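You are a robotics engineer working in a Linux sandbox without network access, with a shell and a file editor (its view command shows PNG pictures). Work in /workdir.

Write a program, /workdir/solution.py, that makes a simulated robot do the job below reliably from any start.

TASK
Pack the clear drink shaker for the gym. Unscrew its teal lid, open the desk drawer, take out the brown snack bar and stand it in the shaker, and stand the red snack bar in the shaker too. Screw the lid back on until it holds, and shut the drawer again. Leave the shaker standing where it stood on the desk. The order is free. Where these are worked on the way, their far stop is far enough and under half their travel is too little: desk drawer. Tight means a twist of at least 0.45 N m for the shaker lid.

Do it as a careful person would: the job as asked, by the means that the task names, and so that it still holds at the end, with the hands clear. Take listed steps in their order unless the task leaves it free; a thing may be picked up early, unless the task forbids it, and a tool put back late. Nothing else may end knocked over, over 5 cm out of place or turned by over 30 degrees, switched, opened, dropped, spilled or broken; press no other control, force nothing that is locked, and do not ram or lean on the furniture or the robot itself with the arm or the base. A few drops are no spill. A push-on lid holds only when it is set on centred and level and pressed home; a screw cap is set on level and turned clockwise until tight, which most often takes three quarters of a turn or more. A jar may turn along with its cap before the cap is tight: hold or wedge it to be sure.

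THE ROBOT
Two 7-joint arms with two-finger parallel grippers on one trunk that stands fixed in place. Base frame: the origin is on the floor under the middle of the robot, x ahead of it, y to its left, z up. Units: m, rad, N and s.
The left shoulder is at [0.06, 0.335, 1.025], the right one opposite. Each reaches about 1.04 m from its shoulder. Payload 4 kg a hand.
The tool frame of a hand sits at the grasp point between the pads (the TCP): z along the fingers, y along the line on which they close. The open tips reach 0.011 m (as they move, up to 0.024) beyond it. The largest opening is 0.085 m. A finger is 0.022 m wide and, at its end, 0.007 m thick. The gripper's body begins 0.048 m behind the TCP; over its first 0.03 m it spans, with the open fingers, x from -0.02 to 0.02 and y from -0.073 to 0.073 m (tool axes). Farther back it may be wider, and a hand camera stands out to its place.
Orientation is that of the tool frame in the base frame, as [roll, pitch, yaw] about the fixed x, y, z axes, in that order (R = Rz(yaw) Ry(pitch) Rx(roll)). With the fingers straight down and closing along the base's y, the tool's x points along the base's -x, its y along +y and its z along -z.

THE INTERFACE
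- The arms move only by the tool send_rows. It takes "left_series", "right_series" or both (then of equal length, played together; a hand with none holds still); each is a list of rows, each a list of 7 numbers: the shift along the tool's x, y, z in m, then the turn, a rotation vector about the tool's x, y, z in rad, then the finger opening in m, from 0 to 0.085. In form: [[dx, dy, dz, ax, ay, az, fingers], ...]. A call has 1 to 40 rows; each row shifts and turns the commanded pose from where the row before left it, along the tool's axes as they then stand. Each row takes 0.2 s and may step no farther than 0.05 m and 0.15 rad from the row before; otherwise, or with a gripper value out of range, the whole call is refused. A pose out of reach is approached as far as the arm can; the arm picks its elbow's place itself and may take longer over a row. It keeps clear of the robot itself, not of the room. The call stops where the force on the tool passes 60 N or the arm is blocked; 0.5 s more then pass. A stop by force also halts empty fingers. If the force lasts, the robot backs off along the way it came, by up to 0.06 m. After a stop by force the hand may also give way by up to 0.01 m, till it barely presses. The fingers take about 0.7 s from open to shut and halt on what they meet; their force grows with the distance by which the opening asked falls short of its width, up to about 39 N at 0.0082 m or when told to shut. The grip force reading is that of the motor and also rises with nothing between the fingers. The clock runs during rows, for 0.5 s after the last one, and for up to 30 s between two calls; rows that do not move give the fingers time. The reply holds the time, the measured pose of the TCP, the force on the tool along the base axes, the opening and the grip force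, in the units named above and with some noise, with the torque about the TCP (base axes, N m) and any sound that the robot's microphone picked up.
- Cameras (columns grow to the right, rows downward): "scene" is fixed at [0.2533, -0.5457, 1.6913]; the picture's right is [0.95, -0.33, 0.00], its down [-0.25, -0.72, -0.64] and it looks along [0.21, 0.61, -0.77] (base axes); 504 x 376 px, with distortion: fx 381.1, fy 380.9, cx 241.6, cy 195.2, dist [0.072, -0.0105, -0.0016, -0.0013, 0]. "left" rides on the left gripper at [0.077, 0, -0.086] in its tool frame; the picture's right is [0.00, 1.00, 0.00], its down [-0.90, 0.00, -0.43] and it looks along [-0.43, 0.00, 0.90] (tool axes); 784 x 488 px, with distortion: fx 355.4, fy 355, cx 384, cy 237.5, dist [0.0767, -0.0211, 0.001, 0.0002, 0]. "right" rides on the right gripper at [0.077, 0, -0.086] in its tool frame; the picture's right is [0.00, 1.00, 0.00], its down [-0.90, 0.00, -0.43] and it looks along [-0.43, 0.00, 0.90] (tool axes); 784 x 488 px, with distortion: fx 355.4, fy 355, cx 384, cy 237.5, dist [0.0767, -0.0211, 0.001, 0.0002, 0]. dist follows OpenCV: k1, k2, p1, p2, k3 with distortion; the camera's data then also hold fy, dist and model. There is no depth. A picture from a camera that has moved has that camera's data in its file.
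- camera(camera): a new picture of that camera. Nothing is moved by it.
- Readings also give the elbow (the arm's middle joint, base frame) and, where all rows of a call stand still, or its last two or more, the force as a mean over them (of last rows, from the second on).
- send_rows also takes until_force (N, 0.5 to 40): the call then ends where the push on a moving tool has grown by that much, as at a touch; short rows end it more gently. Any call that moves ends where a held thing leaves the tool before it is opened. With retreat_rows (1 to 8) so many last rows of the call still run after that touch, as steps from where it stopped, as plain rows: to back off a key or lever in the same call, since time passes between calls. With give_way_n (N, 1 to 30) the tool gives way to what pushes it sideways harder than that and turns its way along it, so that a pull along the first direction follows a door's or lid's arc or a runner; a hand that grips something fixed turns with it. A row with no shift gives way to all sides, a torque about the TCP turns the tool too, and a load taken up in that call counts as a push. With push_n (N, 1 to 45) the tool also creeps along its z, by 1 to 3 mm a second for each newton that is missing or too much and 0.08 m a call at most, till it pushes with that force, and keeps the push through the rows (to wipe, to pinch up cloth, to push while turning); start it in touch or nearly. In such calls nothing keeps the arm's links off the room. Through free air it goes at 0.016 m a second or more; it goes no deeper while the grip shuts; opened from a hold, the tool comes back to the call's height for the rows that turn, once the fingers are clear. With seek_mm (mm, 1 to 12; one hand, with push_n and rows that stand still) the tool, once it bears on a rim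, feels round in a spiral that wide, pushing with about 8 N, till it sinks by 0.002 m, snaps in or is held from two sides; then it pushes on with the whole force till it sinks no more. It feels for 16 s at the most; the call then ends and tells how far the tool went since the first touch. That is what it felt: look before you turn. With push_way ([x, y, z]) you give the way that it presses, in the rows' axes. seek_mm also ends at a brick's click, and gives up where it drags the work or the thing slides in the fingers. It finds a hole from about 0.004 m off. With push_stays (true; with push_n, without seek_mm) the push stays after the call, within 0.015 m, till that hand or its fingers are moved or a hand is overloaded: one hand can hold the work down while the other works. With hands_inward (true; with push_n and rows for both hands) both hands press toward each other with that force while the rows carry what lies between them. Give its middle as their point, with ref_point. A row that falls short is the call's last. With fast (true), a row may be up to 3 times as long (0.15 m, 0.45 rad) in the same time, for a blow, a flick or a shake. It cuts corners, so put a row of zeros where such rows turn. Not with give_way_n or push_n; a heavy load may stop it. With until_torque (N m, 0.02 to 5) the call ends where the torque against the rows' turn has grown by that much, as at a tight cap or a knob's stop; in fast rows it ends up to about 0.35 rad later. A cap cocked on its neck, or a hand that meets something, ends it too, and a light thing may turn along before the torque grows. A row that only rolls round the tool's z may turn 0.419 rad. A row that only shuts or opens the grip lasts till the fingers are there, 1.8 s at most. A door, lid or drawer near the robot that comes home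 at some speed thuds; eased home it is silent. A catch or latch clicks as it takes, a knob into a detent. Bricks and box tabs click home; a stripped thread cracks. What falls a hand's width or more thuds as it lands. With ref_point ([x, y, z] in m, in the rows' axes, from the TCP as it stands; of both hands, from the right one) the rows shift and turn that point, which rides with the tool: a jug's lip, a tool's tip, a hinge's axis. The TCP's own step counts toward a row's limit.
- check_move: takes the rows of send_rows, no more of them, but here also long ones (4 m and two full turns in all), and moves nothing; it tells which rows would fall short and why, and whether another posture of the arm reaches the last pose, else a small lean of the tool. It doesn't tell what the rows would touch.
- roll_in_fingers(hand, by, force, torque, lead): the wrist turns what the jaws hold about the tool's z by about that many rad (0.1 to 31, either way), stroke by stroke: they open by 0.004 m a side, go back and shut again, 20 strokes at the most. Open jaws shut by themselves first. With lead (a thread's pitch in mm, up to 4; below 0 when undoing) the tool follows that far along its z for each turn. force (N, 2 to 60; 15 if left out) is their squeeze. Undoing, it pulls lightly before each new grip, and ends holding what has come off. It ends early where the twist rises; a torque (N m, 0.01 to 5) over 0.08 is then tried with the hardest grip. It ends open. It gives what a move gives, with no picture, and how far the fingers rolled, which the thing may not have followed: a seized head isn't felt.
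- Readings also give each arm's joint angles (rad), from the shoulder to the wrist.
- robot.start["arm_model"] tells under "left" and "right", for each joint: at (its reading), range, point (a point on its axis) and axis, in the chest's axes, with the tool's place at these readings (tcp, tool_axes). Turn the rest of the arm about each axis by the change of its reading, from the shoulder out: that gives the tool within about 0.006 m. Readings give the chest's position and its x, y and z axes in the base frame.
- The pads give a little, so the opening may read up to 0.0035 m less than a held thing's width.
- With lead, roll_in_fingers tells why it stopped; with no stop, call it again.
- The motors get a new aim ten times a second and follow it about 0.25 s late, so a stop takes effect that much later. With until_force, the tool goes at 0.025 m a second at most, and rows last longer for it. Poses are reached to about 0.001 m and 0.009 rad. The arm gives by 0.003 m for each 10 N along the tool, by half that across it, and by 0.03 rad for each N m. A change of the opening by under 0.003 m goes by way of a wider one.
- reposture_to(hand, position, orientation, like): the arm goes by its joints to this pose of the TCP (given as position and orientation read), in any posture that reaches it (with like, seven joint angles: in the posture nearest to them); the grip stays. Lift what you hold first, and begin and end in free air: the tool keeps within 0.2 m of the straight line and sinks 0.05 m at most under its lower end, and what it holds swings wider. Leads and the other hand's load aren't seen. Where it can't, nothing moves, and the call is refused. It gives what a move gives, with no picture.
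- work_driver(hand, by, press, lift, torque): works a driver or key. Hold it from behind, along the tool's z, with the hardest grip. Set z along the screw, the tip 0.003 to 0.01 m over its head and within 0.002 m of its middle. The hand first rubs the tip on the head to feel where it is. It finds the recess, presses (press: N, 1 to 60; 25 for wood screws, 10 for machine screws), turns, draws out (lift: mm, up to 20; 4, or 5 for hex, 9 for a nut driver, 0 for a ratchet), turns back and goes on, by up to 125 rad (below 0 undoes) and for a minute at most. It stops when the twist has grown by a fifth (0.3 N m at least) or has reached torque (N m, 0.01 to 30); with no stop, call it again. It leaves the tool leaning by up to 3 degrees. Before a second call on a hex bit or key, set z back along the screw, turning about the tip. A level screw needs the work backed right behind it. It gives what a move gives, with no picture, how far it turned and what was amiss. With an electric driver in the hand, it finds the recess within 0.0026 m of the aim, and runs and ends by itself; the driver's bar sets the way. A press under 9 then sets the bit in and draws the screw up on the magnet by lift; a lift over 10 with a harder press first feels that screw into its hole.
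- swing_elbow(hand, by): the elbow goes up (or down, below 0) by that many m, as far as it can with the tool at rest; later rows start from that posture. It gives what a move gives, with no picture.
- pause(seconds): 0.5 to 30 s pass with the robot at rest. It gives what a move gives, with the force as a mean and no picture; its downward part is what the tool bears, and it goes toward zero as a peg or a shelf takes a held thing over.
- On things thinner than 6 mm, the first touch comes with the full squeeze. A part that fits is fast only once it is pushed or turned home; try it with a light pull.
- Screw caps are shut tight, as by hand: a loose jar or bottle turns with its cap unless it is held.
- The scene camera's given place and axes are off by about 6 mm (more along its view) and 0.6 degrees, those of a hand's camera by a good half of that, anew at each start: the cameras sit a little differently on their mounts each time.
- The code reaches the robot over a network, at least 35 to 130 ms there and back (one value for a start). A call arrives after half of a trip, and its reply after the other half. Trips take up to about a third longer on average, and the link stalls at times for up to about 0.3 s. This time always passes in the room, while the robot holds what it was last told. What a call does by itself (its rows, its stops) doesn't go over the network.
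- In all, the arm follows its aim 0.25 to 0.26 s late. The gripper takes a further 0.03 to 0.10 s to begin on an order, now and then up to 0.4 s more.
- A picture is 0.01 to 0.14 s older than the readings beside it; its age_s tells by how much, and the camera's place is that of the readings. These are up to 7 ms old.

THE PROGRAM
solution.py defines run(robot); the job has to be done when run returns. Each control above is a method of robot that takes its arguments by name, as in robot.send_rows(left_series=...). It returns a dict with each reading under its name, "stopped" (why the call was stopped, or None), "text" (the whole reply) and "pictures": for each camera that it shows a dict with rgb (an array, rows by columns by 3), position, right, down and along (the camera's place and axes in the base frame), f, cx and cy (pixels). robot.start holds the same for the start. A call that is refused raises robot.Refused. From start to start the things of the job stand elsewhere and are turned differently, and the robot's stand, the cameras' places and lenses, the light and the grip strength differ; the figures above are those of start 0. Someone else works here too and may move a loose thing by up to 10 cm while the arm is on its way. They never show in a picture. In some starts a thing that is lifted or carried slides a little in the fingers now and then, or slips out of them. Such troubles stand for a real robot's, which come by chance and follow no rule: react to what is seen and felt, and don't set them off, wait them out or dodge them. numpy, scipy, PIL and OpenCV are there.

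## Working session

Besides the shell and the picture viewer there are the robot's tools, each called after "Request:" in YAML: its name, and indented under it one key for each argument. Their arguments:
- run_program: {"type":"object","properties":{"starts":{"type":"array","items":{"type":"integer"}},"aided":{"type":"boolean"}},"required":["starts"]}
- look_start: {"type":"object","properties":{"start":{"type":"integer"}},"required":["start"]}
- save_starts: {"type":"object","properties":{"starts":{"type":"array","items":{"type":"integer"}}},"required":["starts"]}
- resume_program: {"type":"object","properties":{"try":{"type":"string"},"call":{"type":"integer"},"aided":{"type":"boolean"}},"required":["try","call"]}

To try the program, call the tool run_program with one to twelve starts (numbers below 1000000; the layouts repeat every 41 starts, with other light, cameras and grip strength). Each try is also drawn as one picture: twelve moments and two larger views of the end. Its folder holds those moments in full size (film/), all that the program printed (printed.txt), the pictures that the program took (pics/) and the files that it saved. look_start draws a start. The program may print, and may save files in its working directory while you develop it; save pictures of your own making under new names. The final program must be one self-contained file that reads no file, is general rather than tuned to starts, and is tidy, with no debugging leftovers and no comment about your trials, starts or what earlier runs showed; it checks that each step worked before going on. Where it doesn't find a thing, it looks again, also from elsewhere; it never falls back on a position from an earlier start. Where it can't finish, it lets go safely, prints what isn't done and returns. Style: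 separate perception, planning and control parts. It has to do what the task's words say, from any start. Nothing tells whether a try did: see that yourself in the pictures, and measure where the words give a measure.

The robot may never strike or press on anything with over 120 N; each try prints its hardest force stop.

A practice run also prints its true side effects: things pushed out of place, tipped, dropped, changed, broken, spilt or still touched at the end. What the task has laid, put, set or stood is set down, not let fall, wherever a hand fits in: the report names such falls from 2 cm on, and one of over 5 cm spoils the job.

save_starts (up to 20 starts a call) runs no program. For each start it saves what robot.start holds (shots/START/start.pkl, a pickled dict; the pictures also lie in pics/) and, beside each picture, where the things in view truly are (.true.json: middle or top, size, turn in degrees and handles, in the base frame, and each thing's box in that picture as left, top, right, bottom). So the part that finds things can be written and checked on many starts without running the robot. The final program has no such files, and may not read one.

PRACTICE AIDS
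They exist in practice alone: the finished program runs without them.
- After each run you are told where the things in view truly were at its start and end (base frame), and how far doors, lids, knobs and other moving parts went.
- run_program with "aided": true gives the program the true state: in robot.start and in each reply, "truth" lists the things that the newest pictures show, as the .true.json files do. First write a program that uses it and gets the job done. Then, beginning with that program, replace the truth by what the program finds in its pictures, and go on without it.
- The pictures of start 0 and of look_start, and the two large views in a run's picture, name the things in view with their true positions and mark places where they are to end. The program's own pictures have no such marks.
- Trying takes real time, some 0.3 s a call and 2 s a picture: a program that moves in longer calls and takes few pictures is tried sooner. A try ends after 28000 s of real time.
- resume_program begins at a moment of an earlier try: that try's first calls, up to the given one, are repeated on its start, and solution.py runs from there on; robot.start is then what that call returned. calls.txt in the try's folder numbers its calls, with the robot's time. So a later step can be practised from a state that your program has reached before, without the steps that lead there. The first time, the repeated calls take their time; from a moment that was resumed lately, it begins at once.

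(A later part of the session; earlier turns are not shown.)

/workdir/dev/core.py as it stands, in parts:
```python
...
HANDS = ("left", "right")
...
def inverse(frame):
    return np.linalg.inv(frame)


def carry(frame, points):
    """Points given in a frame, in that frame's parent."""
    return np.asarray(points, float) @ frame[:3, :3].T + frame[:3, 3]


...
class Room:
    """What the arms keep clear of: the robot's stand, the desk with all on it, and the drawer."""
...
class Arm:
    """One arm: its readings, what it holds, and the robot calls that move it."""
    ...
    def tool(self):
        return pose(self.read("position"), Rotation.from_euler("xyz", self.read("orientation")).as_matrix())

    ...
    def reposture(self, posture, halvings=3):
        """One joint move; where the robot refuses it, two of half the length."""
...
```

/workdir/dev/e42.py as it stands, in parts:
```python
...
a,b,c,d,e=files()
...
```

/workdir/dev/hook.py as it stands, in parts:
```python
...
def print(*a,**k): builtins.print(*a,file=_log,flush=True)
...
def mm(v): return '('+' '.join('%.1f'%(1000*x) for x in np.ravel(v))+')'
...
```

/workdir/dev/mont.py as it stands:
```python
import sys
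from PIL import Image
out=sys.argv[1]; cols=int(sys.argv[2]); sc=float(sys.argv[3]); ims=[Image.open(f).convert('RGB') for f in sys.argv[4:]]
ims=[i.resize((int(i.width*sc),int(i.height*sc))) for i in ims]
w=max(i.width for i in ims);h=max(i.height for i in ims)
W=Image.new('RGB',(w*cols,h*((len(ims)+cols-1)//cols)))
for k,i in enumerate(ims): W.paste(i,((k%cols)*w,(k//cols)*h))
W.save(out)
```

```bash
cd /workdir; for p in "344 25[0-9] 27[0-9]" "346 23[5-9] 25[5-9]" "354 15[5-9] 17[5-9]" "354 29[0-9] 31[0-9]"; do set -- $p; echo "## $1"; sed -n "/^$2 /,/^$3 /p" runs/055_start$1/log.txt | grep -v feel_for_fin | cut -c1-180 | head -9; done; sed -n '262,268p' runs/055_start344/calls.txt | cut -c1-200;  sed -n '245,251p' runs/055_start346/calls.txt | cut -c1-200; sed -n '165,171p;300,306p' runs/055_start354/calls.txt | cut -c1-200
```

```text
## 344
259    held l brown bar (3.0 -1.6 0.5) tilt 20 pack/hand_over F [-0.6 -0.6 -0.2] [-0.6 -0.7 -0.2]
Trouble: the hands find no place to meet.
   !! from left [-0.52  0.85 -0.02  1.84 -1.68  1.   -2.07] to [-0.51  0.84  0.    1.85 -1.69  1.01 -2.07] other 0.682 room 0.054 z [0.89 0.89 0.89] xy [0.67 0.37]
267 !! let_go/put_down the brown bar left the left hand | 
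Trouble: the brown bar left the left hand.
274   see find_bar take_bar/locate_bar (-0.0 6.3 0.5) 3 deg [2.35 1.27] 
## 346
243    held r brown bar (-0.1 0.9 0.3) tilt 60 pack/hand_over F [ 0.   0.2 -0.1] [-0.2 -0.5  0.7]
Trouble: the hands find no place to meet.
   !! from right [-0.06  0.9  -0.23  1.03 -0.91  0.72 -2.26] to [-0.07  0.91 -0.25  1.03 -0.88  0.71 -2.26] other 0.595 room 0.054 z [1.02 1.02 1.02] xy [ 0.84 -0.09]
250 !! let_go/put_down the brown bar left the right hand | 
Trouble: the brown bar left the right hand.
256   see find_bar take_bar/locate_bar (-6.4 1.2 0.5) 5 deg [2.09 1.6 ] 
## 354
161    held l red bar (-0.4 -1.3 0.5) tilt 45 pack/hand_over F [ 0.4 -0.6 -0.1] [-0.2 -0.7  1. ]
169    SLID l red bar (3.3 -1.1 -0.2) tilt 49 stand_by/stand_by F [ 0.3 -0.2 -0.2] [ 0.4  0.  -0.6]
   !! from left [-0.65  1.25 -0.02  0.68 -1.65  0.91 -2.16] to [-0.64  1.24  0.01  0.69 -1.69  0.91 -2.15] other 0.689 room 0.061 z [1. 1. 1.] xy [0.91 0.67]
170 !! stand_by/stand_by the red bar left the left hand | stopped (left hand): the held thing left the tool; the commanded pose is now the measured one
Trouble: the red bar left the left hand.
177   see find_bar take_bar/locate_bar None [] 
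## 354
298    held l brown bar (1.1 -1.4 -0.0) tilt 45 pack/hand_over F [0.3 1.4 0. ] [ 0.2  0.7 -0.5]
Trouble: the hands find no place to meet.
   !! from left [-0.1   0.98 -0.    1.31 -0.29 -0.39 -1.59] to [-0.08  0.98  0.03  1.31 -0.27 -0.39 -1.64] other 0.602 room 0.054 z [0.95 0.95 0.95] xy [0.93 0.45]
305 !! let_go/put_down the brown bar left the left hand | stopped (left hand): the held thing left the tool; the commanded pose is now the measured one
Trouble: the brown bar left the left hand.
313   see find_bar take_bar/locate_bar (-4.1 0.1 0.5) 2 deg [1.54 0.86] 
262 518.3 s reposture_to
263 521.1 s reposture_to
264 523.9 s reposture_to
265 526.6 s reposture_to
266 529.2 s reposture_to
267 532.3 s reposture_to
268 533.7 s send_rows
245 506.4 s reposture_to
246 509.3 s reposture_to
247 512.2 s reposture_to
248 515.1 s reposture_to
249 517.8 s reposture_to
250 519.6 s reposture_to
251 520.9 s send_rows
165 350.1 s reposture_to
166 353.3 s reposture_to
167 356.6 s reposture_to
168 358.8 s reposture_to
169 360.8 s reposture_to
170 362.9 s reposture_to
171 364.4 s send_rows
300 608.0 s reposture_to
301 610.4 s reposture_to
302 613.4 s reposture_to
303 615.4 s reposture_to
304 617.2 s reposture_to
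305 619.8 s reposture_to
306 621.0 s send_rows
```

```bash
cd /workdir; for r in 035 037 042 043 044 045 055; do echo "run $r: $(ls -d runs/${r}_start* | wc -l)"; for d in runs/${r}_start*; do f=$d/log.txt; [ -f $f ] || f=$d/printed.txt; x=$(grep -h "left the\|keeps shifting" $f | grep -v "^Trouble" | sed 's/|.*//' | tr '\n' ';'); [ -f $d/log.txt ] || x=$(grep -h "left the" $f | tr '\n' ';'); y=$(grep -h SLID $f | awk -F'[()]' '{split($2,a," "); if (a[1]*a[1]+a[2]*a[2]+a[3]*a[3]>200) print $1 $2}' | tr '\n' ';'); [ -n "$x$y" ] && echo "  ${d##*start} $x $y" | cut -c1-260; done; done
```

```text
run 035: 6
  34 121 !! take_bar/lift_bar the red bar left the right hand ; 
  35 253 !! let_go/put_down the brown bar left the right hand ; 214    SLID r brown bar 3.1 -0.3 17.5;225    SLID r brown bar 5.3 0.5 18.9;230    SLID r brown bar 8.7 0.5 19.4;231    SLID r brown bar 11.1 0.5 20.8;237    SLID r brown bar 16.7 0.2 20.7;240    S
run 037: 10
  102 139 !! take_bar/lift_bar the red bar left the left hand ; 373    SLID r lid 2.8 0.0 -15.3;387    SLID r lid 2.6 -0.1 -22.7;429    SLID r lid 3.1 -0.1 -25.9;
  105  53    SLID l shaker -31.6 -0.1 0.1;
  108 120 !! take_bar/lift_bar the red bar left the right hand ; 
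run 042: 8
  112 186 !! pack/present the red bar left the right hand ; 181    SLID l shaker -41.8 1.2 2.8;183    SLID r red bar 0.9 2.8 14.3;
  115 132 !! hand_over/meet the red bar left the right hand ;267 !! lift_bar/withdraw the brown bar left the right hand ; 
  117  236    SLID r brown bar 4.8 1.3 14.0;
  118  310    SLID l shaker -40.6 0.1 11.1;
run 043: 8
  120 237 l pack/hand_over (607.7 26.4 961.9) F [ 0.5  0.7 -0.4] Mz -0.00 w 0.3 row 2 (left): the held thing left the tool; the commanded pose is now ; 204    SLID r brown bar -6.3 2.4 14.7;205    SLID r brown bar -0.6 3.1 19.4;215    SLID r brown bar 3.8 2.4 
  123  159    SLID r shaker -43.3 -0.1 8.7;
run 044: 10
  213 Trouble: the red bar left the right hand.;Trouble: the brown bar left the left hand.; 
run 045: 10
  246 Trouble: the brown bar left the right hand.; 
  248 Trouble: the brown bar left the left hand.; 
  256 Trouble: the red bar left the left hand.;Trouble: the red bar left the left hand.;Trouble: the red bar left the left hand.;Trouble: the brown bar left the right hand.; 
run 055: 10
  344 116 !! grip_bar/lift_bar the red bar left the left hand ;267 !! let_go/put_down the brown bar left the left hand ; 
  346 250 !! let_go/put_down the brown bar left the right hand ; 
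  354 170 !! stand_by/stand_by the red bar left the left hand ;305 !! let_go/put_down the brown bar left the left hand ; 
```

```bash
cd /workdir; cat > dev/x13.py <<'EOF'

def run(robot):
    room=Room(); rd=dict(robot.start); A=[Arm(robot,h,rd,room) for h in HANDS]; A[0].other,A[1].other=A[::-1]; a=A[1]
    def show(i):
        r=robot.camera(camera='right'); cv2.imwrite('q%d.png'%i,r['pictures']['right']['rgb'][:,:,::-1]); rd.update(r)
        t=min([t for t in r['truth'] if t['name']=='snack bar'],key=lambda t:np.linalg.norm(t['centre']-a.tool[:3,3]))
        print(i,r['clock'],'w %.1f'%(1000*a.width),r['right_gripper_force'],mm(carry(inverse(a.tool),t['centre'])),'up in tool',a.tool[2,:3].round(2))
    show(0); q0=a.joints; q1=np.array([-0.07,0.91,-0.25,1.03,-0.88,0.71,-2.26]); print(q0)
    for i,s in enumerate((.2,.4,.6,.8,1)): a.reposture(q0+s*(q1-q0)); show(i+1)
EOF
./build x13
```

```text
(no output)
```

Request:
resume_program:
  try: "055_start346"
  call: 249
  aided: true

```text
start 346: the program crashed; ended at 518 s after 1 calls; force stops 0; side effects: snack bar is still touched; picture: runs/056_start346/film.png
truly, at the start (base frame, m): drink shaker middle [0.795, 0.15, 0.864], turned -89.0 degrees; desk drawer middle [0.845, 0.009, 0.661], slid to 0.0 (shut 0.0, open 0.3); snack bar middle [0.995, 0.073, 0.79], turned -83.0 degrees
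truly, at the end (base frame, m): drink shaker middle [0.795, 0.151, 0.864], turned -92.0 degrees; desk drawer middle [0.545, 0.009, 0.661], slid to 0.3 (shut 0.0, open 0.3); snack bar middle [0.848, -0.119, 0.957], turned 60.0 degrees; snack bar middle [0.795, 0.149, 0.838], turned 113.0 degrees; shaker lid middle [0.742, -0.111, 0.79], turned 146.0 degrees; pen middle [0.717, -0.13, 0.651], turned 10.0 degrees; laptop lid middle [1.156, -0.143, 0.795], turned to -0.0 degrees (shut 0.0, open 125.0); laptop middle [1.156, -0.143, 0.786], turned 0.0 degrees; desk lamp middle [1.074, -0.475, 1.116], turned 0.0 degrees; laptop charger cord middle [1.198, -0.045, 0.795]
truly, parts that move: desk drawer slides from 0 (shut) to 300 (open) mm: 0 at the start, 0 to 300 on the way, 300 at the end; laptop lid turns from 0 (shut) to 125 (open) degrees: -0 at the start, -0 to -0 on the way, -0 at the end
Traceback (most recent call last):
  File "solution.py", line 2480, in run
    show(0); q0=a.joints; q1=np.array([-0.07,0.91,-0.25,1.03,-0.88,0.71,-2.26]); print(q0)
    ~~~~^^^
  File "solution.py", line 2479, in show
    print(i,r['clock'],'w %.1f'%(1000*a.width),r['right_gripper_force'],mm(carry(inverse(a.tool),t['centre'])),'up in tool',a.tool[2,:3].round(2))
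            ~^^^^^^^^^
KeyError: 'clock'
```

```bash
cd /workdir; d=$(ls -d runs/056*); cat $d/log.txt $d/printed.txt | cut -c1-200; python3 dev/mont.py pics/m.png 3 0.6 $d/q?.png
```

```text
Traceback (most recent call last):
  File "solution.py", line 2480, in run
    show(0); q0=a.joints; q1=np.array([-0.07,0.91,-0.25,1.03,-0.88,0.71,-2.26]); print(q0)
    ~~~~^^^
  File "solution.py", line 2479, in show
    print(i,r['clock'],'w %.1f'%(1000*a.width),r['right_gripper_force'],mm(carry(inverse(a.tool),t['centre'])),'up in tool',a.tool[2,:3].round(2))
            ~^^^^^^^^^
KeyError: 'clock'
```

```bash
cd /workdir; sed -i "s/r\['clock'\]/rd['clock']/; s/r\['right_gripper_force'\]/rd['right_gripper_force']/" dev/x13.py; ./build x13
```

```text
(no output)
```

Request:
resume_program:
  try: "055_start346"
  call: 249
  aided: true

```text
start 346: the program ran to its end; ended at 524 s after 11 calls; force stops 0; side effects: snack bar is still touched; picture: runs/057_start346/film.png
truly, at the start (base frame, m): drink shaker middle [0.795, 0.15, 0.864], turned -89.0 degrees; desk drawer middle [0.845, 0.009, 0.661], slid to 0.0 (shut 0.0, open 0.3); snack bar middle [0.995, 0.073, 0.79], turned -83.0 degrees
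truly, at the end (base frame, m): drink shaker middle [0.795, 0.151, 0.864], turned -92.0 degrees; desk drawer middle [0.545, 0.009, 0.661], slid to 0.3 (shut 0.0, open 0.3); snack bar middle [0.875, -0.053, 0.974], turned 53.0 degrees; snack bar middle [0.795, 0.149, 0.838], turned 113.0 degrees; shaker lid middle [0.742, -0.111, 0.79], turned 146.0 degrees; pen middle [0.717, -0.13, 0.651], turned 10.0 degrees; laptop lid middle [1.156, -0.143, 0.795], turned to -0.0 degrees (shut 0.0, open 125.0); laptop middle [1.156, -0.143, 0.786], turned 0.0 degrees; laptop charger cord middle [1.198, -0.045, 0.795]; desk lamp middle [1.074, -0.475, 1.116], turned 0.0 degrees
truly, parts that move: desk drawer slides from 0 (shut) to 300 (open) mm: 0 at the start, 0 to 300 on the way, 300 at the end; laptop lid turns from 0 (shut) to 125 (open) degrees: -0 at the start, -0 to -0 on the way, -0 at the end
```

```bash
cd /workdir; d=$(ls -d runs/057*); cat $d/log.txt $d/printed.txt | cut -c1-200; python3 dev/mont.py pics/m.png 3 0.6 $d/q?.png
```

```text
0 517.8 w 2.8 26.9 (0.1 1.1 68.8) up in tool [-0.63  0.47 -0.62]
[-0.117  0.946 -0.108  0.894 -0.855  1.028 -2.304]
1 519.0 w 2.8 26.6 (0.4 1.4 68.6) up in tool [-0.65  0.47 -0.6 ]
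2 520.4 w 2.8 26.4 (0.9 1.3 69.2) up in tool [-0.66  0.46 -0.59]
3 521.6 w 2.8 27.2 (-1.1 2.0 68.8) up in tool [-0.68  0.46 -0.57]
4 522.8 w 2.8 26.5 (-0.2 2.2 69.3) up in tool [-0.7   0.45 -0.56]
5 524.0 w 2.8 27.4 (-0.2 1.2 69.6) up in tool [-0.71  0.45 -0.54]
```

```bash
cd /workdir; ls -d runs/05[5-9]* | tr '\n' ' '; echo; tail -12 solution.py | cut -c1-120; grep -n "45, 70, 89\|edge_on\|max() > 1.0" src/*.py | cut -c1-150; pgrep -af "dry2|dbar|tw.py" || echo "no background jobs"
```

```text
runs/055_start341 runs/055_start343 runs/055_start344 runs/055_start346 runs/055_start347 runs/055_start348 runs/055_start350 runs/055_start351 runs/055_start353 runs/055_start354 runs/056_start346 runs/057_start346 
    try: _run(robot)
    except SystemExit: pass
    except Exception: print(traceback.format_exc())

def run(robot):
    room=Room(); rd=dict(robot.start); A=[Arm(robot,h,rd,room) for h in HANDS]; A[0].other,A[1].other=A[::-1]; a=A[1]
    def show(i):
        r=robot.camera(camera='right'); cv2.imwrite('q%d.png'%i,r['pictures']['right']['rgb'][:,:,::-1]); rd.update(r)
        t=min([t for t in r['truth'] if t['name']=='snack bar'],key=lambda t:np.linalg.norm(t['centre']-a.tool[:3,3]))
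        print(i,rd['clock'],'w %.1f'%(1000*a.width),rd['right_gripper_force'],mm(carry(inverse(a.tool),t['centre'])),'up
    show(0); q0=a.joints; q1=np.array([-0.07,0.91,-0.25,1.03,-0.88,0.71,-2.26]); print(q0)
    for i,s in enumerate((.2,.4,.6,.8,1)): a.reposture(q0+s*(q1-q0)); show(i+1)
src/b_see.py:312:    edge_on = np.abs(((view.place - frames[:, :3, 3]) * frames[:, :3, 2]).sum(1)) < 0.0025
src/b_see.py:313:    return np.where(edge_on, 0.3, np.tanh((on - np.maximum(above, below)).clip(0) / 0.15).mean(1))
src/b_see.py:414:    return frame if line.max() > 0.6 and match > 0.2 else None, bool(np.median(bands, axis=2).max() > 1.0)
src/e_job.py:820:                                      deg([45, 70, 89]), deg(np.arange(0, 360, 45))))
no background jobs
```

View /workdir/pics/m.png

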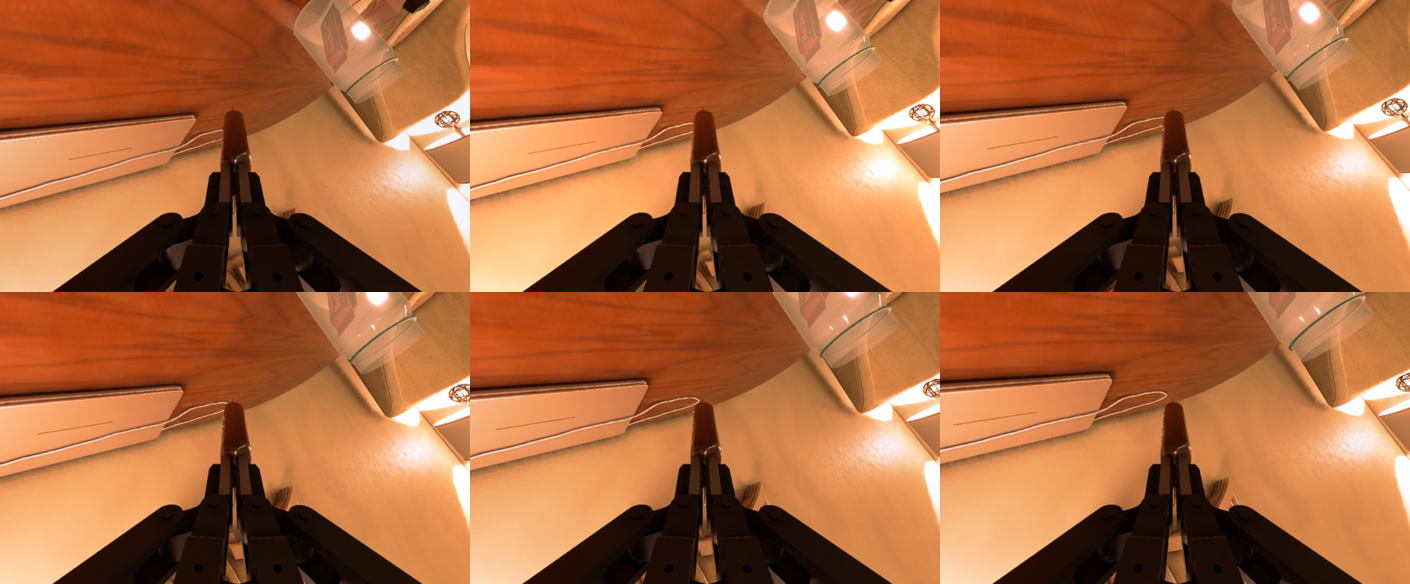

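```bash
cd /workdir; ./build; tail -3 solution.py
```

```text
    try: _run(robot)
    except SystemExit: pass
    except Exception: print(traceback.format_exc())
```

Request:
run_program:
  starts: [356,357,358,359,360,361,362,363,364,366]
  aided: true

```text
start 356: the program ran to its end; ended at 887 s after 452 calls; force stops 0; side effects: none; picture: runs/058_start356/film.png
truly, at the start (base frame, m): drink shaker middle [0.838, 0.215, 0.864], turned -51.0 degrees; desk drawer middle [0.845, 0.009, 0.661], slid to 0.0 (shut 0.0, open 0.3); snack bar middle [0.758, 0.082, 0.79], turned 131.0 degrees
truly, at the end (base frame, m): drink shaker middle [0.84, 0.211, 0.864], turned -54.0 degrees; desk drawer middle [0.845, 0.009, 0.661], slid to 0.0 (shut 0.0, open 0.3); snack bar middle [0.824, 0.219, 0.846], turned 94.0 degrees; snack bar middle [0.836, 0.199, 0.845], turned -83.0 degrees
truly, parts that move: desk drawer slides from 0 (shut) to 300 (open) mm: 0 at the start, 0 to 300 on the way, 0 at the end; desk lamp switch slides from 0 (shut) to 4 (open) mm: -0 at the start, -0 to -0 on the way, -0 at the end; laptop lid turns from 0 (shut) to 125 (open) degrees: -0 at the start, -0 to -0 on the way, -0 at the end

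start 357: the program ran to its end; ended at 1512 s after 721 calls; force stops 0; side effects: none; picture: runs/058_start357/film.png
truly, at the start (base frame, m): drink shaker middle [0.87, 0.133, 0.864], turned -12.0 degrees; desk drawer middle [0.845, 0.009, 0.661], slid to 0.0 (shut 0.0, open 0.3); snack bar middle [0.907, -0.17, 0.79], turned -23.0 degrees
truly, at the end (base frame, m): drink shaker middle [0.868, 0.137, 0.864], turned -5.0 degrees; desk drawer middle [0.845, 0.009, 0.661], slid to 0.0 (shut 0.0, open 0.3); snack bar middle [0.885, 0.139, 0.847], turned 133.0 degrees; snack bar middle [0.859, 0.146, 0.844], turned -42.0 degrees
truly, parts that move: desk drawer slides from 0 (shut) to 300 (open) mm: 0 at the start, 0 to 300 on the way, 0 at the end; laptop lid turns from 0 (shut) to 125 (open) degrees: -0 at the start, -0 to -0 on the way, -0 at the end; desk lamp switch slides from 0 (shut) to 4 (open) mm: -0 at the start, -0 to -0 on the way, -0 at the end

start 358: the program ran to its end; ended at 894 s after 443 calls; force stops 0; side effects: none; picture: runs/058_start358/film.png
truly, at the start (base frame, m): drink shaker middle [0.86, 0.235, 0.864], turned -152.0 degrees; desk drawer middle [0.803, 0.25, 0.661], slid to 0.0 (shut 0.0, open 0.3); snack bar middle [0.856, 0.414, 0.79], turned 144.0 degrees
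truly, at the end (base frame, m): drink shaker middle [0.862, 0.231, 0.864], turned -143.0 degrees; desk drawer middle [0.803, 0.25, 0.661], slid to 0.0 (shut 0.0, open 0.3); snack bar middle [0.866, 0.243, 0.845], turned -96.0 degrees; snack bar middle [0.861, 0.222, 0.845], turned -102.0 degrees
truly, parts that move: desk drawer slides from 0 (shut) to 300 (open) mm: 0 at the start, 0 to 300 on the way, 0 at the end; laptop lid turns from 0 (shut) to 125 (open) degrees: -0 at the start, -0 to -0 on the way, -0 at the end

start 359: the program ran to its end; ended at 819 s after 391 calls; force stops 0; side effects: none; picture: runs/058_start359/film.png
truly, at the start (base frame, m): drink shaker middle [0.838, 0.104, 0.864], turned -26.0 degrees; desk drawer middle [0.845, 0.109, 0.661], slid to 0.0 (shut 0.0, open 0.3); snack bar middle [0.726, -0.122, 0.79], turned 103.0 degrees
truly, at the end (base frame, m): drink shaker middle [0.843, 0.103, 0.864], turned -32.0 degrees; desk drawer middle [0.845, 0.109, 0.661], slid to 0.0 (shut 0.0, open 0.3); snack bar middle [0.849, 0.095, 0.844], turned -66.0 degrees; snack bar middle [0.84, 0.115, 0.844], turned -66.0 degrees
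truly, parts that move: desk drawer slides from 0 (shut) to 300 (open) mm: 0 at the start, 0 to 300 on the way, 0 at the end; laptop lid turns from 0 (shut) to 125 (open) degrees: -0 at the start, -0 to -0 on the way, -0 at the end; desk lamp switch slides from 0 (shut) to 4 (open) mm: -0 at the start, -0 to -0 on the way, -0 at the end

start 360: the program ran to its end; ended at 794 s after 396 calls; force stops 0; side effects: none; picture: runs/058_start360/film.png
truly, at the start (base frame, m): drink shaker middle [0.79, 0.154, 0.864], turned 84.0 degrees; desk drawer middle [0.895, 0.059, 0.661], slid to 0.0 (shut 0.0, open 0.3); snack bar middle [0.913, -0.126, 0.79], turned 30.0 degrees
truly, at the end (base frame, m): drink shaker middle [0.789, 0.152, 0.864], turned 85.0 degrees; desk drawer middle [0.895, 0.059, 0.661], slid to 0.0 (shut 0.0, open 0.3); snack bar middle [0.797, 0.143, 0.843], turned -64.0 degrees; snack bar middle [0.787, 0.163, 0.843], turned -66.0 degrees
truly, parts that move: desk drawer slides from 0 (shut) to 300 (open) mm: 0 at the start, 0 to 300 on the way, 0 at the end; desk lamp switch slides from 0 (shut) to 4 (open) mm: -0 at the start, -0 to -0 on the way, -0 at the end; laptop lid turns from 0 (shut) to 125 (open) degrees: -0 at the start, -0 to -0 on the way, -0 at the end

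start 361: the program ran to its end; ended at 915 s after 455 calls; force stops 0; side effects: none; picture: runs/058_start361/film.png
truly, at the start (base frame, m): drink shaker middle [0.986, 0.243, 0.864], turned -141.0 degrees; desk drawer middle [0.895, 0.059, 0.661], slid to 0.0 (shut 0.0, open 0.3); snack bar middle [0.922, -0.11, 0.79], turned 158.0 degrees
truly, at the end (base frame, m): drink shaker middle [0.992, 0.237, 0.864], turned -142.0 degrees; desk drawer middle [0.895, 0.059, 0.661], slid to 0.0 (shut 0.0, open 0.3); snack bar middle [0.994, 0.25, 0.843], turned 82.0 degrees; snack bar middle [0.991, 0.228, 0.843], turned 82.0 degrees
truly, parts that move: desk drawer slides from 0 (shut) to 300 (open) mm: 0 at the start, 0 to 300 on the way, 0 at the end; laptop lid turns from 0 (shut) to 125 (open) degrees: -0 at the start, -0 to -0 on the way, -0 at the end; desk lamp switch slides from 0 (shut) to 4 (open) mm: -0 at the start, -0 to -0 on the way, -0 at the end

start 362: the program ran to its end; ended at 908 s after 460 calls; force stops 0; side effects: none; picture: runs/058_start362/film.png
truly, at the start (base frame, m): drink shaker middle [0.839, 0.205, 0.864], turned 7.0 degrees; desk drawer middle [0.895, -0.041, 0.661], slid to 0.0 (shut 0.0, open 0.3); snack bar middle [0.839, -0.065, 0.79], turned 14.0 degrees
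truly, at the end (base frame, m): drink shaker middle [0.844, 0.204, 0.864], turned 4.0 degrees; desk drawer middle [0.895, -0.041, 0.661], slid to 0.0 (shut 0.0, open 0.3); snack bar middle [0.824, 0.2, 0.847], turned -88.0 degrees; snack bar middle [0.836, 0.223, 0.847], turned 113.0 degrees
truly, parts that move: desk drawer slides from 0 (shut) to 300 (open) mm: 0 at the start, 0 to 300 on the way, 0 at the end; laptop lid turns from 0 (shut) to 125 (open) degrees: -0 at the start, -0 to -0 on the way, -0 at the end; desk lamp switch slides from 0 (shut) to 4 (open) mm: -0 at the start, -0 to -0 on the way, -0 at the end

start 363: the program ran to its end; ended at 886 s after 433 calls; force stops 0; side effects: none; picture: runs/058_start363/film.png
truly, at the start (base frame, m): drink shaker middle [0.906, 0.24, 0.864], turned 91.0 degrees; desk drawer middle [0.895, 0.109, 0.661], slid to 0.0 (shut 0.0, open 0.3); snack bar middle [0.826, 0.045, 0.79], turned 131.0 degrees
truly, at the end (base frame, m): drink shaker middle [0.912, 0.235, 0.864], turned 98.0 degrees; desk drawer middle [0.895, 0.109, 0.661], slid to 0.0 (shut 0.0, open 0.3); snack bar middle [0.912, 0.248, 0.843], turned 95.0 degrees; snack bar middle [0.911, 0.226, 0.844], turned -92.0 degrees
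truly, parts that move: desk drawer slides from 0 (shut) to 300 (open) mm: 0 at the start, 0 to 300 on the way, 0 at the end; laptop lid turns from 0 (shut) to 125 (open) degrees: -0 at the start, -0 to -0 on the way, -0 at the end; desk lamp switch slides from 0 (shut) to 4 (open) mm: -0 at the start, -0 to -0 on the way, -0 at the end

start 364: the program ran to its end; ended at 806 s after 408 calls; force stops 0; side effects: none; picture: runs/058_start364/film.png
truly, at the start (base frame, m): drink shaker middle [0.829, 0.152, 0.864], turned 12.0 degrees; desk drawer middle [0.895, 0.109, 0.661], slid to 0.0 (shut 0.0, open 0.3); snack bar middle [0.848, -0.003, 0.79], turned 133.0 degrees
truly, at the end (base frame, m): drink shaker middle [0.834, 0.151, 0.864], turned 14.0 degrees; desk drawer middle [0.895, 0.109, 0.661], slid to 0.0 (shut 0.0, open 0.3); snack bar middle [0.85, 0.158, 0.846], turned 80.0 degrees; snack bar middle [0.834, 0.139, 0.845], turned -107.0 degrees
truly, parts that move: desk drawer slides from 0 (shut) to 300 (open) mm: 0 at the start, 0 to 300 on the way, 0 at the end; laptop lid turns from 0 (shut) to 125 (open) degrees: -0 at the start, -0 to -0 on the way, -0 at the end; desk lamp switch slides from 0 (shut) to 4 (open) mm: -0 at the start, -0 to -0 on the way, -0 at the end

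start 366: the program ran to its end; ended at 791 s after 401 calls; force stops 0; side effects: none; picture: runs/058_start366/film.png
truly, at the start (base frame, m): drink shaker middle [0.677, 0.218, 0.864], turned 153.0 degrees; desk drawer middle [0.745, 0.109, 0.661], slid to 0.0 (shut 0.0, open 0.3); snack bar middle [0.825, 0.13, 0.79], turned 53.0 degrees; shaker lid middle [0.677, 0.218, 0.941], turned 153.0 degrees
truly, at the end (base frame, m): drink shaker middle [0.677, 0.217, 0.864], turned 151.0 degrees; desk drawer middle [0.745, 0.109, 0.661], slid to 0.0 (shut 0.0, open 0.3); snack bar middle [0.694, 0.217, 0.846], turned 127.0 degrees; snack bar middle [0.674, 0.23, 0.844], turned -58.0 degrees; shaker lid middle [0.677, 0.217, 0.941], turned -3.0 degrees
truly, parts that move: desk drawer slides from 0 (shut) to 300 (open) mm: 0 at the start, 0 to 300 on the way, 0 at the end; desk lamp switch slides from 0 (shut) to 4 (open) mm: -0 at the start, -0 to -0 on the way, -0 at the end; laptop lid turns from 0 (shut) to 125 (open) degrees: -0 at the start, -0 to -0 on the way, -0 at the end
```

```bash
cd /workdir; dev/sm2 058 2>&1 | cut -c1-170 | head -100
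```

```text
## 058_start356
159    SLID l shaker (-43.1 -0.1 3.8) tilt 58 pack/present F [ 0.6 -0.7 -1.4] [-0.2  0.8 -0.3]
245 !! hand_over/meet the brown bar left the right hand | stopped (right hand): the held thing left the tool; the commanded pose i
Trouble: the brown bar left the right hand.
267    MOVED snack bar (7.0 3.0 0.0) since 266 l send_rows take_bar/grip_bar hand at 0.04
All done.
## 058_start357
203   see find_bar take_bar/close_in (-14.9 0.8 0.5) 0 deg ERR [2.69 2.02] 
217 !! hand_over/meet reposture_to was refused: it found no way there; nothing moved | 
220 !! hand_over/meet reposture_to was refused: it found no way there; nothing moved | 
Trouble: the lid does not find the neck.
349   see shaker_in_fingers return_shaker/watch_shaker (-0.1 -7.1 -0.8) ERR [1.   0.41] False
Trouble: the lid does not find the neck.
Not done: screw the lid on.
## 058_start358
119 !! hand_over/meet the red bar left the left hand | stopped (left hand): the held thing left the tool; the commanded pose is no
Trouble: the red bar left the left hand.
All done.
## 058_start359
230    SLID l brown bar (13.5 -0.9 -0.3) tilt 17 stand_by/stand_by F [-0.3 -0.5 -0.7] [ 0.1 -0.3  0.5]
All done.
## 058_start360
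All done.
## 058_start361
247   see find_bar take_bar/close_in (-25.3 -1.2 0.5) -2 deg ERR [2.31 1.26] 
249   see find_bar take_bar/close_in (-30.0 5.5 0.5) 1 deg ERR [2.24 1.72] 
257   see find_bar take_bar/close_in (-19.6 1.4 0.5) 1 deg ERR [2.36 1.41] 
259   see find_bar take_bar/close_in (-19.4 1.9 0.5) 2 deg ERR [2.24 1.28] 
All done.
## 058_start362
141 !! stand_by/stand_by the red bar left the left hand | 
Trouble: the red bar left the left hand.
224    SLID l red bar (13.3 -1.5 1.3) tilt 62 pack/present F [-0.1  0.4 -0.4] [ 0.1  1.  -1.3]
All done.
## 058_start363
All done.
## 058_start364
116    MOVED snack bar (5.0 2.0 1.0) since 115 l send_rows take_bar/grip_bar hand at 0.03
All done.
## 058_start366
All done.
2.30 2.13T| 2.30 2.13T| 2.30 2.14T| 2.30 2.15T| 2.30 2.13T| 2.29 2.14T| 2.30 2.12T| 2.30 2.12T| 2.30 2.14T| 
1 20 1 1 1 1 1 1 1 1 
```

```bash
cd /workdir; sed -n '/== cap/,$p' runs/058_start357/log.txt | cut -c1-175 | head -75; grep -h "HOVER\|held . lid" runs/058_start357/log.txt | cut -c1-110
```

```text
== cap call 285 t 585.6
292   see find_lid take_lid/close_in (0.8 1.3 -0.0) [0.99 0.79] 
294   see find_lid take_lid/close_in (0.1 1.4 -3.0) [1.   0.91] 
297 r take_lid/grip_lid (744.2 -351.9 796.5) F [0.1 0.  1.5] Mz -0.01 w 74.4 
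298    held r lid (0.3 0.4 -1.6) tilt 0 put_lid_on/take_lid F [ 0.   1.  -0.7] [ 0.6 -0.4  0.5]
301    STAND r lid 1.7 (-270.4 -210.2 919.8)
308   see find_shaker take_shaker/close_in (2.6 0.5 0.0) [0.98 0.86 0.  ] 
310   see find_shaker take_shaker/close_in (0.5 1.0 0.0) [0.97 0.73 0.  ] 
313   see shaker_in_fingers take_shaker/grip_shaker (0.5 1.3 0.0) [1.   0.77] False
314 l take_shaker/grip_shaker (868.5 134.2 856.5) F [0.  0.  0.1] Mz 0.04 w 81.3 
315    held l shaker (-0.2 -0.0 -0.2) tilt 0 take_shaker/grip_shaker F [-0.4 -0.8 -0.7] [-0.9 -1.1 -0.8]
317   see shaker_in_fingers present/watch_shaker (0.7 1.1 -0.0) [1.   0.59] False
318    held l shaker (-0.4 0.2 1.2) tilt 0 put_lid_on/present F [ 0.6 -0.3 -1.6] [0.2 0.7 1. ]
321   see shaker_in_fingers present/watch_shaker (0.6 1.2 0.5) [1.   0.67] False
322    held l shaker (-0.4 0.0 0.8) tilt 0 put_lid_on/seat_lid F [-0.5  0.3 -2.4] [-0.1 -0.8  0.7]
323 r put_lid_on/seat_lid (580.1 -2.3 1019.5) F [0. 0. 0.] Mz 0.02 w 74.4 
   HOVER lid-shaker (0.0 0.0 107.0) tilt 0 1 lid err (0.1 -0.1)
324 r put_lid_on/seat_lid (580.1 -1.9 991.9) F [ 0.4  0.8 -1.5] Mz -0.01 w 74.4 row 17 (right): F
325   see shaker_in_fingers seat_lid/watch_shaker (0.1 1.0 -0.1) [1.   0.68] False
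326    held l shaker (0.4 -0.1 0.8) tilt 1 put_lid_on/seat_lid F [ 0.3  0.7 -2. ] [-0.1 -0.1 -0.1]
328 r put_lid_on/seat_lid (580.4 -2.7 1017.7) F [-0.6 -0.2 -0.6] Mz -0.01 w 74.4 
   HOVER lid-shaker (0.0 -1.0 106.0) tilt 1 1 lid err (0.4 -0.5)
329 r put_lid_on/seat_lid (580.5 -1.6 990.4) F [0.9 0.  1.8] Mz -0.01 w 74.4 row 17 (right): F
330   see shaker_in_fingers seat_lid/watch_shaker (0.3 -3.2 0.4) [1.   0.49] False
331    held l shaker (-0.4 0.2 -2.9) tilt 0 put_lid_on/seat_lid F [-0.1  0.3 -1.7] [-1.2  0.9  0.2]
333 r put_lid_on/seat_lid (581.4 -4.9 1016.0) F [ 0.1 -0.2 -0.6] Mz 0.02 w 74.4 
   HOVER lid-shaker (1.0 -4.0 107.0) tilt 0 1 lid err (0.4 0.3)
334 r put_lid_on/seat_lid (581.2 -4.2 1002.2) F [-0.1  0.1  0. ] Mz -0.03 w 74.4 row 10 (right): F
335 r put_lid_on/seat_lid (581.0 -4.2 1000.8) F [-0.1  1.   2.7] Mz -0.01 w 74.4 
336 r put_lid_on/seat_lid (580.7 -0.1 988.4) F [-0.6 -0.9  1.8] Mz 0.05 w 74.4 row 4 (right): it sank and bears again, or is held from two sides; the
337   see shaker_in_fingers seat_lid/watch_shaker (-0.4 0.2 0.2) [1.   0.61] False
338    held l shaker (-0.2 0.3 0.1) tilt 0 put_lid_on/seat_lid F [-0.1 -0.2 -1.9] [-0.8 -0.1 -0.9]
340 r put_lid_on/seat_lid (578.9 2.3 1012.8) F [-0.4  0.2  0.5] Mz 0.02 w 74.4 
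   HOVER lid-shaker (-1.0 3.0 105.0) tilt 0 0 lid err (-0.1 -0.6)
341 r put_lid_on/seat_lid (579.5 1.8 999.6) F [0.  1.  0.8] Mz -0.01 w 74.4 row 10 (right): F
342 r put_lid_on/seat_lid (579.5 1.8 998.6) F [-0.5 -0.4  3.3] Mz -0.02 w 74.4 
343 r put_lid_on/seat_lid (580.5 -0.8 985.4) F [-0.7 -0.3  1. ] Mz 0.03 w 74.4 row 4 (right): it sank and bears again, or is held from two sides; the
344   see shaker_in_fingers seat_lid/watch_shaker (0.5 0.3 0.9) [1.   0.62] False
345    held l shaker (-0.8 0.3 0.5) tilt 1 put_lid_on/seat_lid F [ 0.   0.2 -1.5] [ 0.  -0.3  0.9]
Trouble: the lid does not find the neck.
347    STAND r lid 1.6 (-270.1 -210.5 919.5)
349   see shaker_in_fingers return_shaker/watch_shaker (-0.1 -7.1 -0.8) ERR [1.   0.41] False
350    held l shaker (-0.3 0.1 -6.4) tilt 1 let_go/return_shaker F [-0.3 -0.2 -1.3] [ 1.   0.7 -0.2]
352 l let_go/return_shaker (862.6 138.8 856.7) F [-0.1 -0.3 -0.4] Mz -0.02 w 81.3 row 4 (left): F
362 r let_go/put_down (743.8 -293.4 797.0) F [ 0.3 -0.7  0. ] Mz -0.01 w 74.4 row 15 (right): F
372   see find_lid take_lid/close_in (0.3 0.8 -3.0) [1.   0.89] 
374   see find_lid take_lid/close_in (0.5 0.5 -3.0) [0.98 0.88] 
377 r take_lid/grip_lid (743.4 -292.6 797.9) F [0.7 0.3 0.3] Mz 0.00 w 74.3 
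378    held r lid (0.8 -0.2 -1.9) tilt 0 put_lid_on/take_lid F [0.2 0.2 1.1] [ 0.3 -0.2  0.2]
381    STAND r lid 1.7 (-270.1 -210.0 920.3)
387   see find_shaker take_shaker/close_in (1.4 0.7 0.0) [0.97 0.87 0.  ] 
389   see find_shaker take_shaker/close_in (0.6 1.1 0.0) [0.97 0.65 0.  ] 
392   see shaker_in_fingers take_shaker/grip_shaker (0.5 1.2 0.4) [1.   0.76] False
393 l take_shaker/grip_shaker (862.5 139.1 855.5) F [ 1.1 -0.5  0.3] Mz 0.01 w 81.3 
394    held l shaker (-0.4 -0.3 -0.6) tilt 0 take_shaker/grip_shaker F [-0.2 -0.5 -2.1] [0.9 0.1 0.4]
396   see shaker_in_fingers present/watch_shaker (0.4 0.4 -0.2) [1.   0.66] False
397    held l shaker (0.2 0.1 0.2) tilt 0 put_lid_on/present F [-0.5  0.8 -1.7] [ 0.  -0.2 -0.4]
399   see shaker_in_fingers present/watch_shaker (0.6 0.6 -0.3) [1.   0.67] False
400    held l shaker (0.3 0.1 0.1) tilt 0 put_lid_on/seat_lid F [-1.1 -0.4 -2.5] [-0.1 -0.5 -0.1]
401 r put_lid_on/seat_lid (579.2 -2.9 1024.5) F [ 0.1 -0.2  0.1] Mz 0.03 w 74.3 
   HOVER lid-shaker (-1.0 1.0 107.0) tilt 0 0 lid err (0.2 -0.9)
402 r put_lid_on/seat_lid (579.8 -2.5 1010.1) F [0.  0.  1.9] Mz -0.01 w 74.3 row 11 (right): F
403 r put_lid_on/seat_lid (579.9 -2.6 1008.8) F [0.4 0.4 2.2] Mz 0.01 w 74.3 
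404 r put_lid_on/seat_lid (580.0 -3.3 994.8) F [ 0.3 -1.9  2.7] Mz -0.05 w 74.3 row 4 (right): it sank and bears again, or is held from two sides; the
405   see shaker_in_fingers seat_lid/watch_shaker (-0.1 0.6 0.5) [1.  0.7] False
406    held l shaker (0.3 -0.2 0.7) tilt 1 put_lid_on/seat_lid F [-0.1  0.  -2.1] [ 0.5 -0.5  0.1]
408 r put_lid_on/seat_lid (581.2 -5.9 1020.3) F [ 0.2 -0.4 -0.1] Mz 0.01 w 74.3 
   HOVER lid-shaker (1.0 -3.0 107.0) tilt 1 0 lid err (0.1 -0.9)
409 r put_lid_on/seat_lid (580.2 -5.0 1006.4) F [0.4 0.3 0.4] Mz 0.00 w 74.3 row 10 (right): F
410 r put_lid_on/seat_lid (580.3 -5.0 1005.9) F [-0.7  0.2  2.2] Mz 0.00 w 74.3 
411 r put_lid_on/seat_lid (580.8 -3.3 992.2) F [0.  0.3 1.2] Mz 0.00 w 74.3 row 4 (right): it sank and bears again, or is held from two sides; the
412   see shaker_in_fingers seat_lid/watch_shaker (0.6 1.0 -0.1) [1.   0.67] False
413    held l shaker (0.6 -0.4 -0.1) tilt 1 put_lid_on/seat_lid F [-0.4  0.9 -1.7] [-0.1 -0.2 -0.5]
415 r put_lid_on/seat_lid (580.1 -0.7 1016.2) F [0.7 0.  0.2] Mz -0.00 w 74.3 
   HOVER lid-shaker (0.0 2.0 105.0) tilt 1 1 lid err (-0.0 -0.5)
84    held r lid (0.2 0.1 0.0) tilt 0 uncap/lift_lid F [0.4 0.3 0.8] [ 0.  -0.3 -0.5]
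298    held r lid (0.3 0.4 -1.6) tilt 0 put_lid_on/take_lid F [ 0.   1.  -0.7] [ 0.6 -0.4  0.5]
   HOVER lid-shaker (0.0 0.0 107.0) tilt 0 1 lid err (0.1 -0.1)
   HOVER lid-shaker (0.0 -1.0 106.0) tilt 1 1 lid err (0.4 -0.5)
   HOVER lid-shaker (1.0 -4.0 107.0) tilt 0 1 lid err (0.4 0.3)
   HOVER lid-shaker (-1.0 3.0 105.0) tilt 0 0 lid err (-0.1 -0.6)
378    held r lid (0.8 -0.2 -1.9) tilt 0 put_lid_on/take_lid F [0.2 0.2 1.1] [ 0.3 -0.2  0.2]
   HOVER lid-shaker (-1.0 1.0 107.0) tilt 0 0 lid err (0.2 -0.9)
   HOVER lid-shaker (1.0 -3.0 107.0) tilt 1 0 lid err (0.1 -0.9)
   HOVER lid-shaker (0.0 2.0 105.0) tilt 1 1 lid err (-0.0 -0.5)
   HOVER lid-shaker (2.0 -3.0 106.0) tilt 1 1 lid err (-0.8 -1.1)
459    held r lid (1.2 0.2 -1.9) tilt 0 put_lid_on/take_lid F [-0.1 -0.7 -0.5] [0.6 0.4 0.4]
   HOVER lid-shaker (1.0 0.0 107.0) tilt 0 1 lid err (-0.4 0.6)
   HOVER lid-shaker (-3.0 0.0 107.0) tilt 1 1 lid err (-1.0 1.6)
   HOVER lid-shaker (-3.0 3.0 107.0) tilt 1 0 lid err (-0.9 1.3)
   HOVER lid-shaker (3.0 -4.0 104.0) tilt 1 1 lid err (-1.1 1.2)
536    held r lid (0.2 0.2 -1.6) tilt 0 put_lid_on/take_lid F [-0.1  0.2  0. ] [-0.4  0.1 -0.2]
   HOVER lid-shaker (0.0 1.0 108.0) tilt 0 1 lid err (-0.5 -1.2)
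   HOVER lid-shaker (1.0 0.0 105.0) tilt 0 1 lid err (0.2 -0.8)
   HOVER lid-shaker (1.0 -4.0 105.0) tilt 1 1 lid err (-0.3 -0.6)
   HOVER lid-shaker (-1.0 1.0 106.0) tilt 1 1 lid err (-0.1 -0.5)
617    held r lid (0.3 0.3 -1.1) tilt 0 put_lid_on/take_lid F [-0.4  0.5  0.2] [0.4 0.4 0.1]
   HOVER lid-shaker (1.0 -3.0 107.0) tilt 0 1 lid err (0.1 1.3)
   HOVER lid-shaker (1.0 -3.0 106.0) tilt 1 1 lid err (0.4 1.2)
   HOVER lid-shaker (0.0 -3.0 106.0) tilt 1 1 lid err (0.1 0.7)
   HOVER lid-shaker (0.0 -5.0 108.0) tilt 1 2 lid err (-0.1 1.4)
```

```bash
cd /workdir; ls runs/058_start357/v*seat_lid*.png | head -20 | xargs -n1 basename | tr '\n' ' '; python3 dev/mont.py pics/m.png 3 0.75 $(ls runs/058_start357/v3[0-9][0-9]*grip_shaker.png | head -1) $(ls runs/058_start357/v3[0-9][0-9]*present-watch*.png | head -1) $(ls runs/058_start357/v*seat_lid*.png | head -4)
```

```text
v325_left_seat_lid-watch_shaker.png v330_left_seat_lid-watch_shaker.png v337_left_seat_lid-watch_shaker.png v344_left_seat_lid-watch_shaker.png v405_left_seat_lid-watch_shaker.png v412_left_seat_lid-watch_shaker.png v419_left_seat_lid-watch_shaker.png v426_left_seat_lid-watch_shaker.png v485_left_seat_lid-watch_shaker.png v490_left_seat_lid-watch_shaker.png v497_left_seat_lid-watch_shaker.png v504_left_seat_lid-watch_shaker.png v563_left_seat_lid-watch_shaker.png v570_left_seat_lid-watch_shaker.png v577_left_seat_lid-watch_shaker.png v584_left_seat_lid-watch_shaker.png v641_left_seat_lid-watch_shaker.png v646_left_seat_lid-watch_shaker.png v651_left_seat_lid-watch_shaker.png v658_left_seat_lid-watch_shaker.png 
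```

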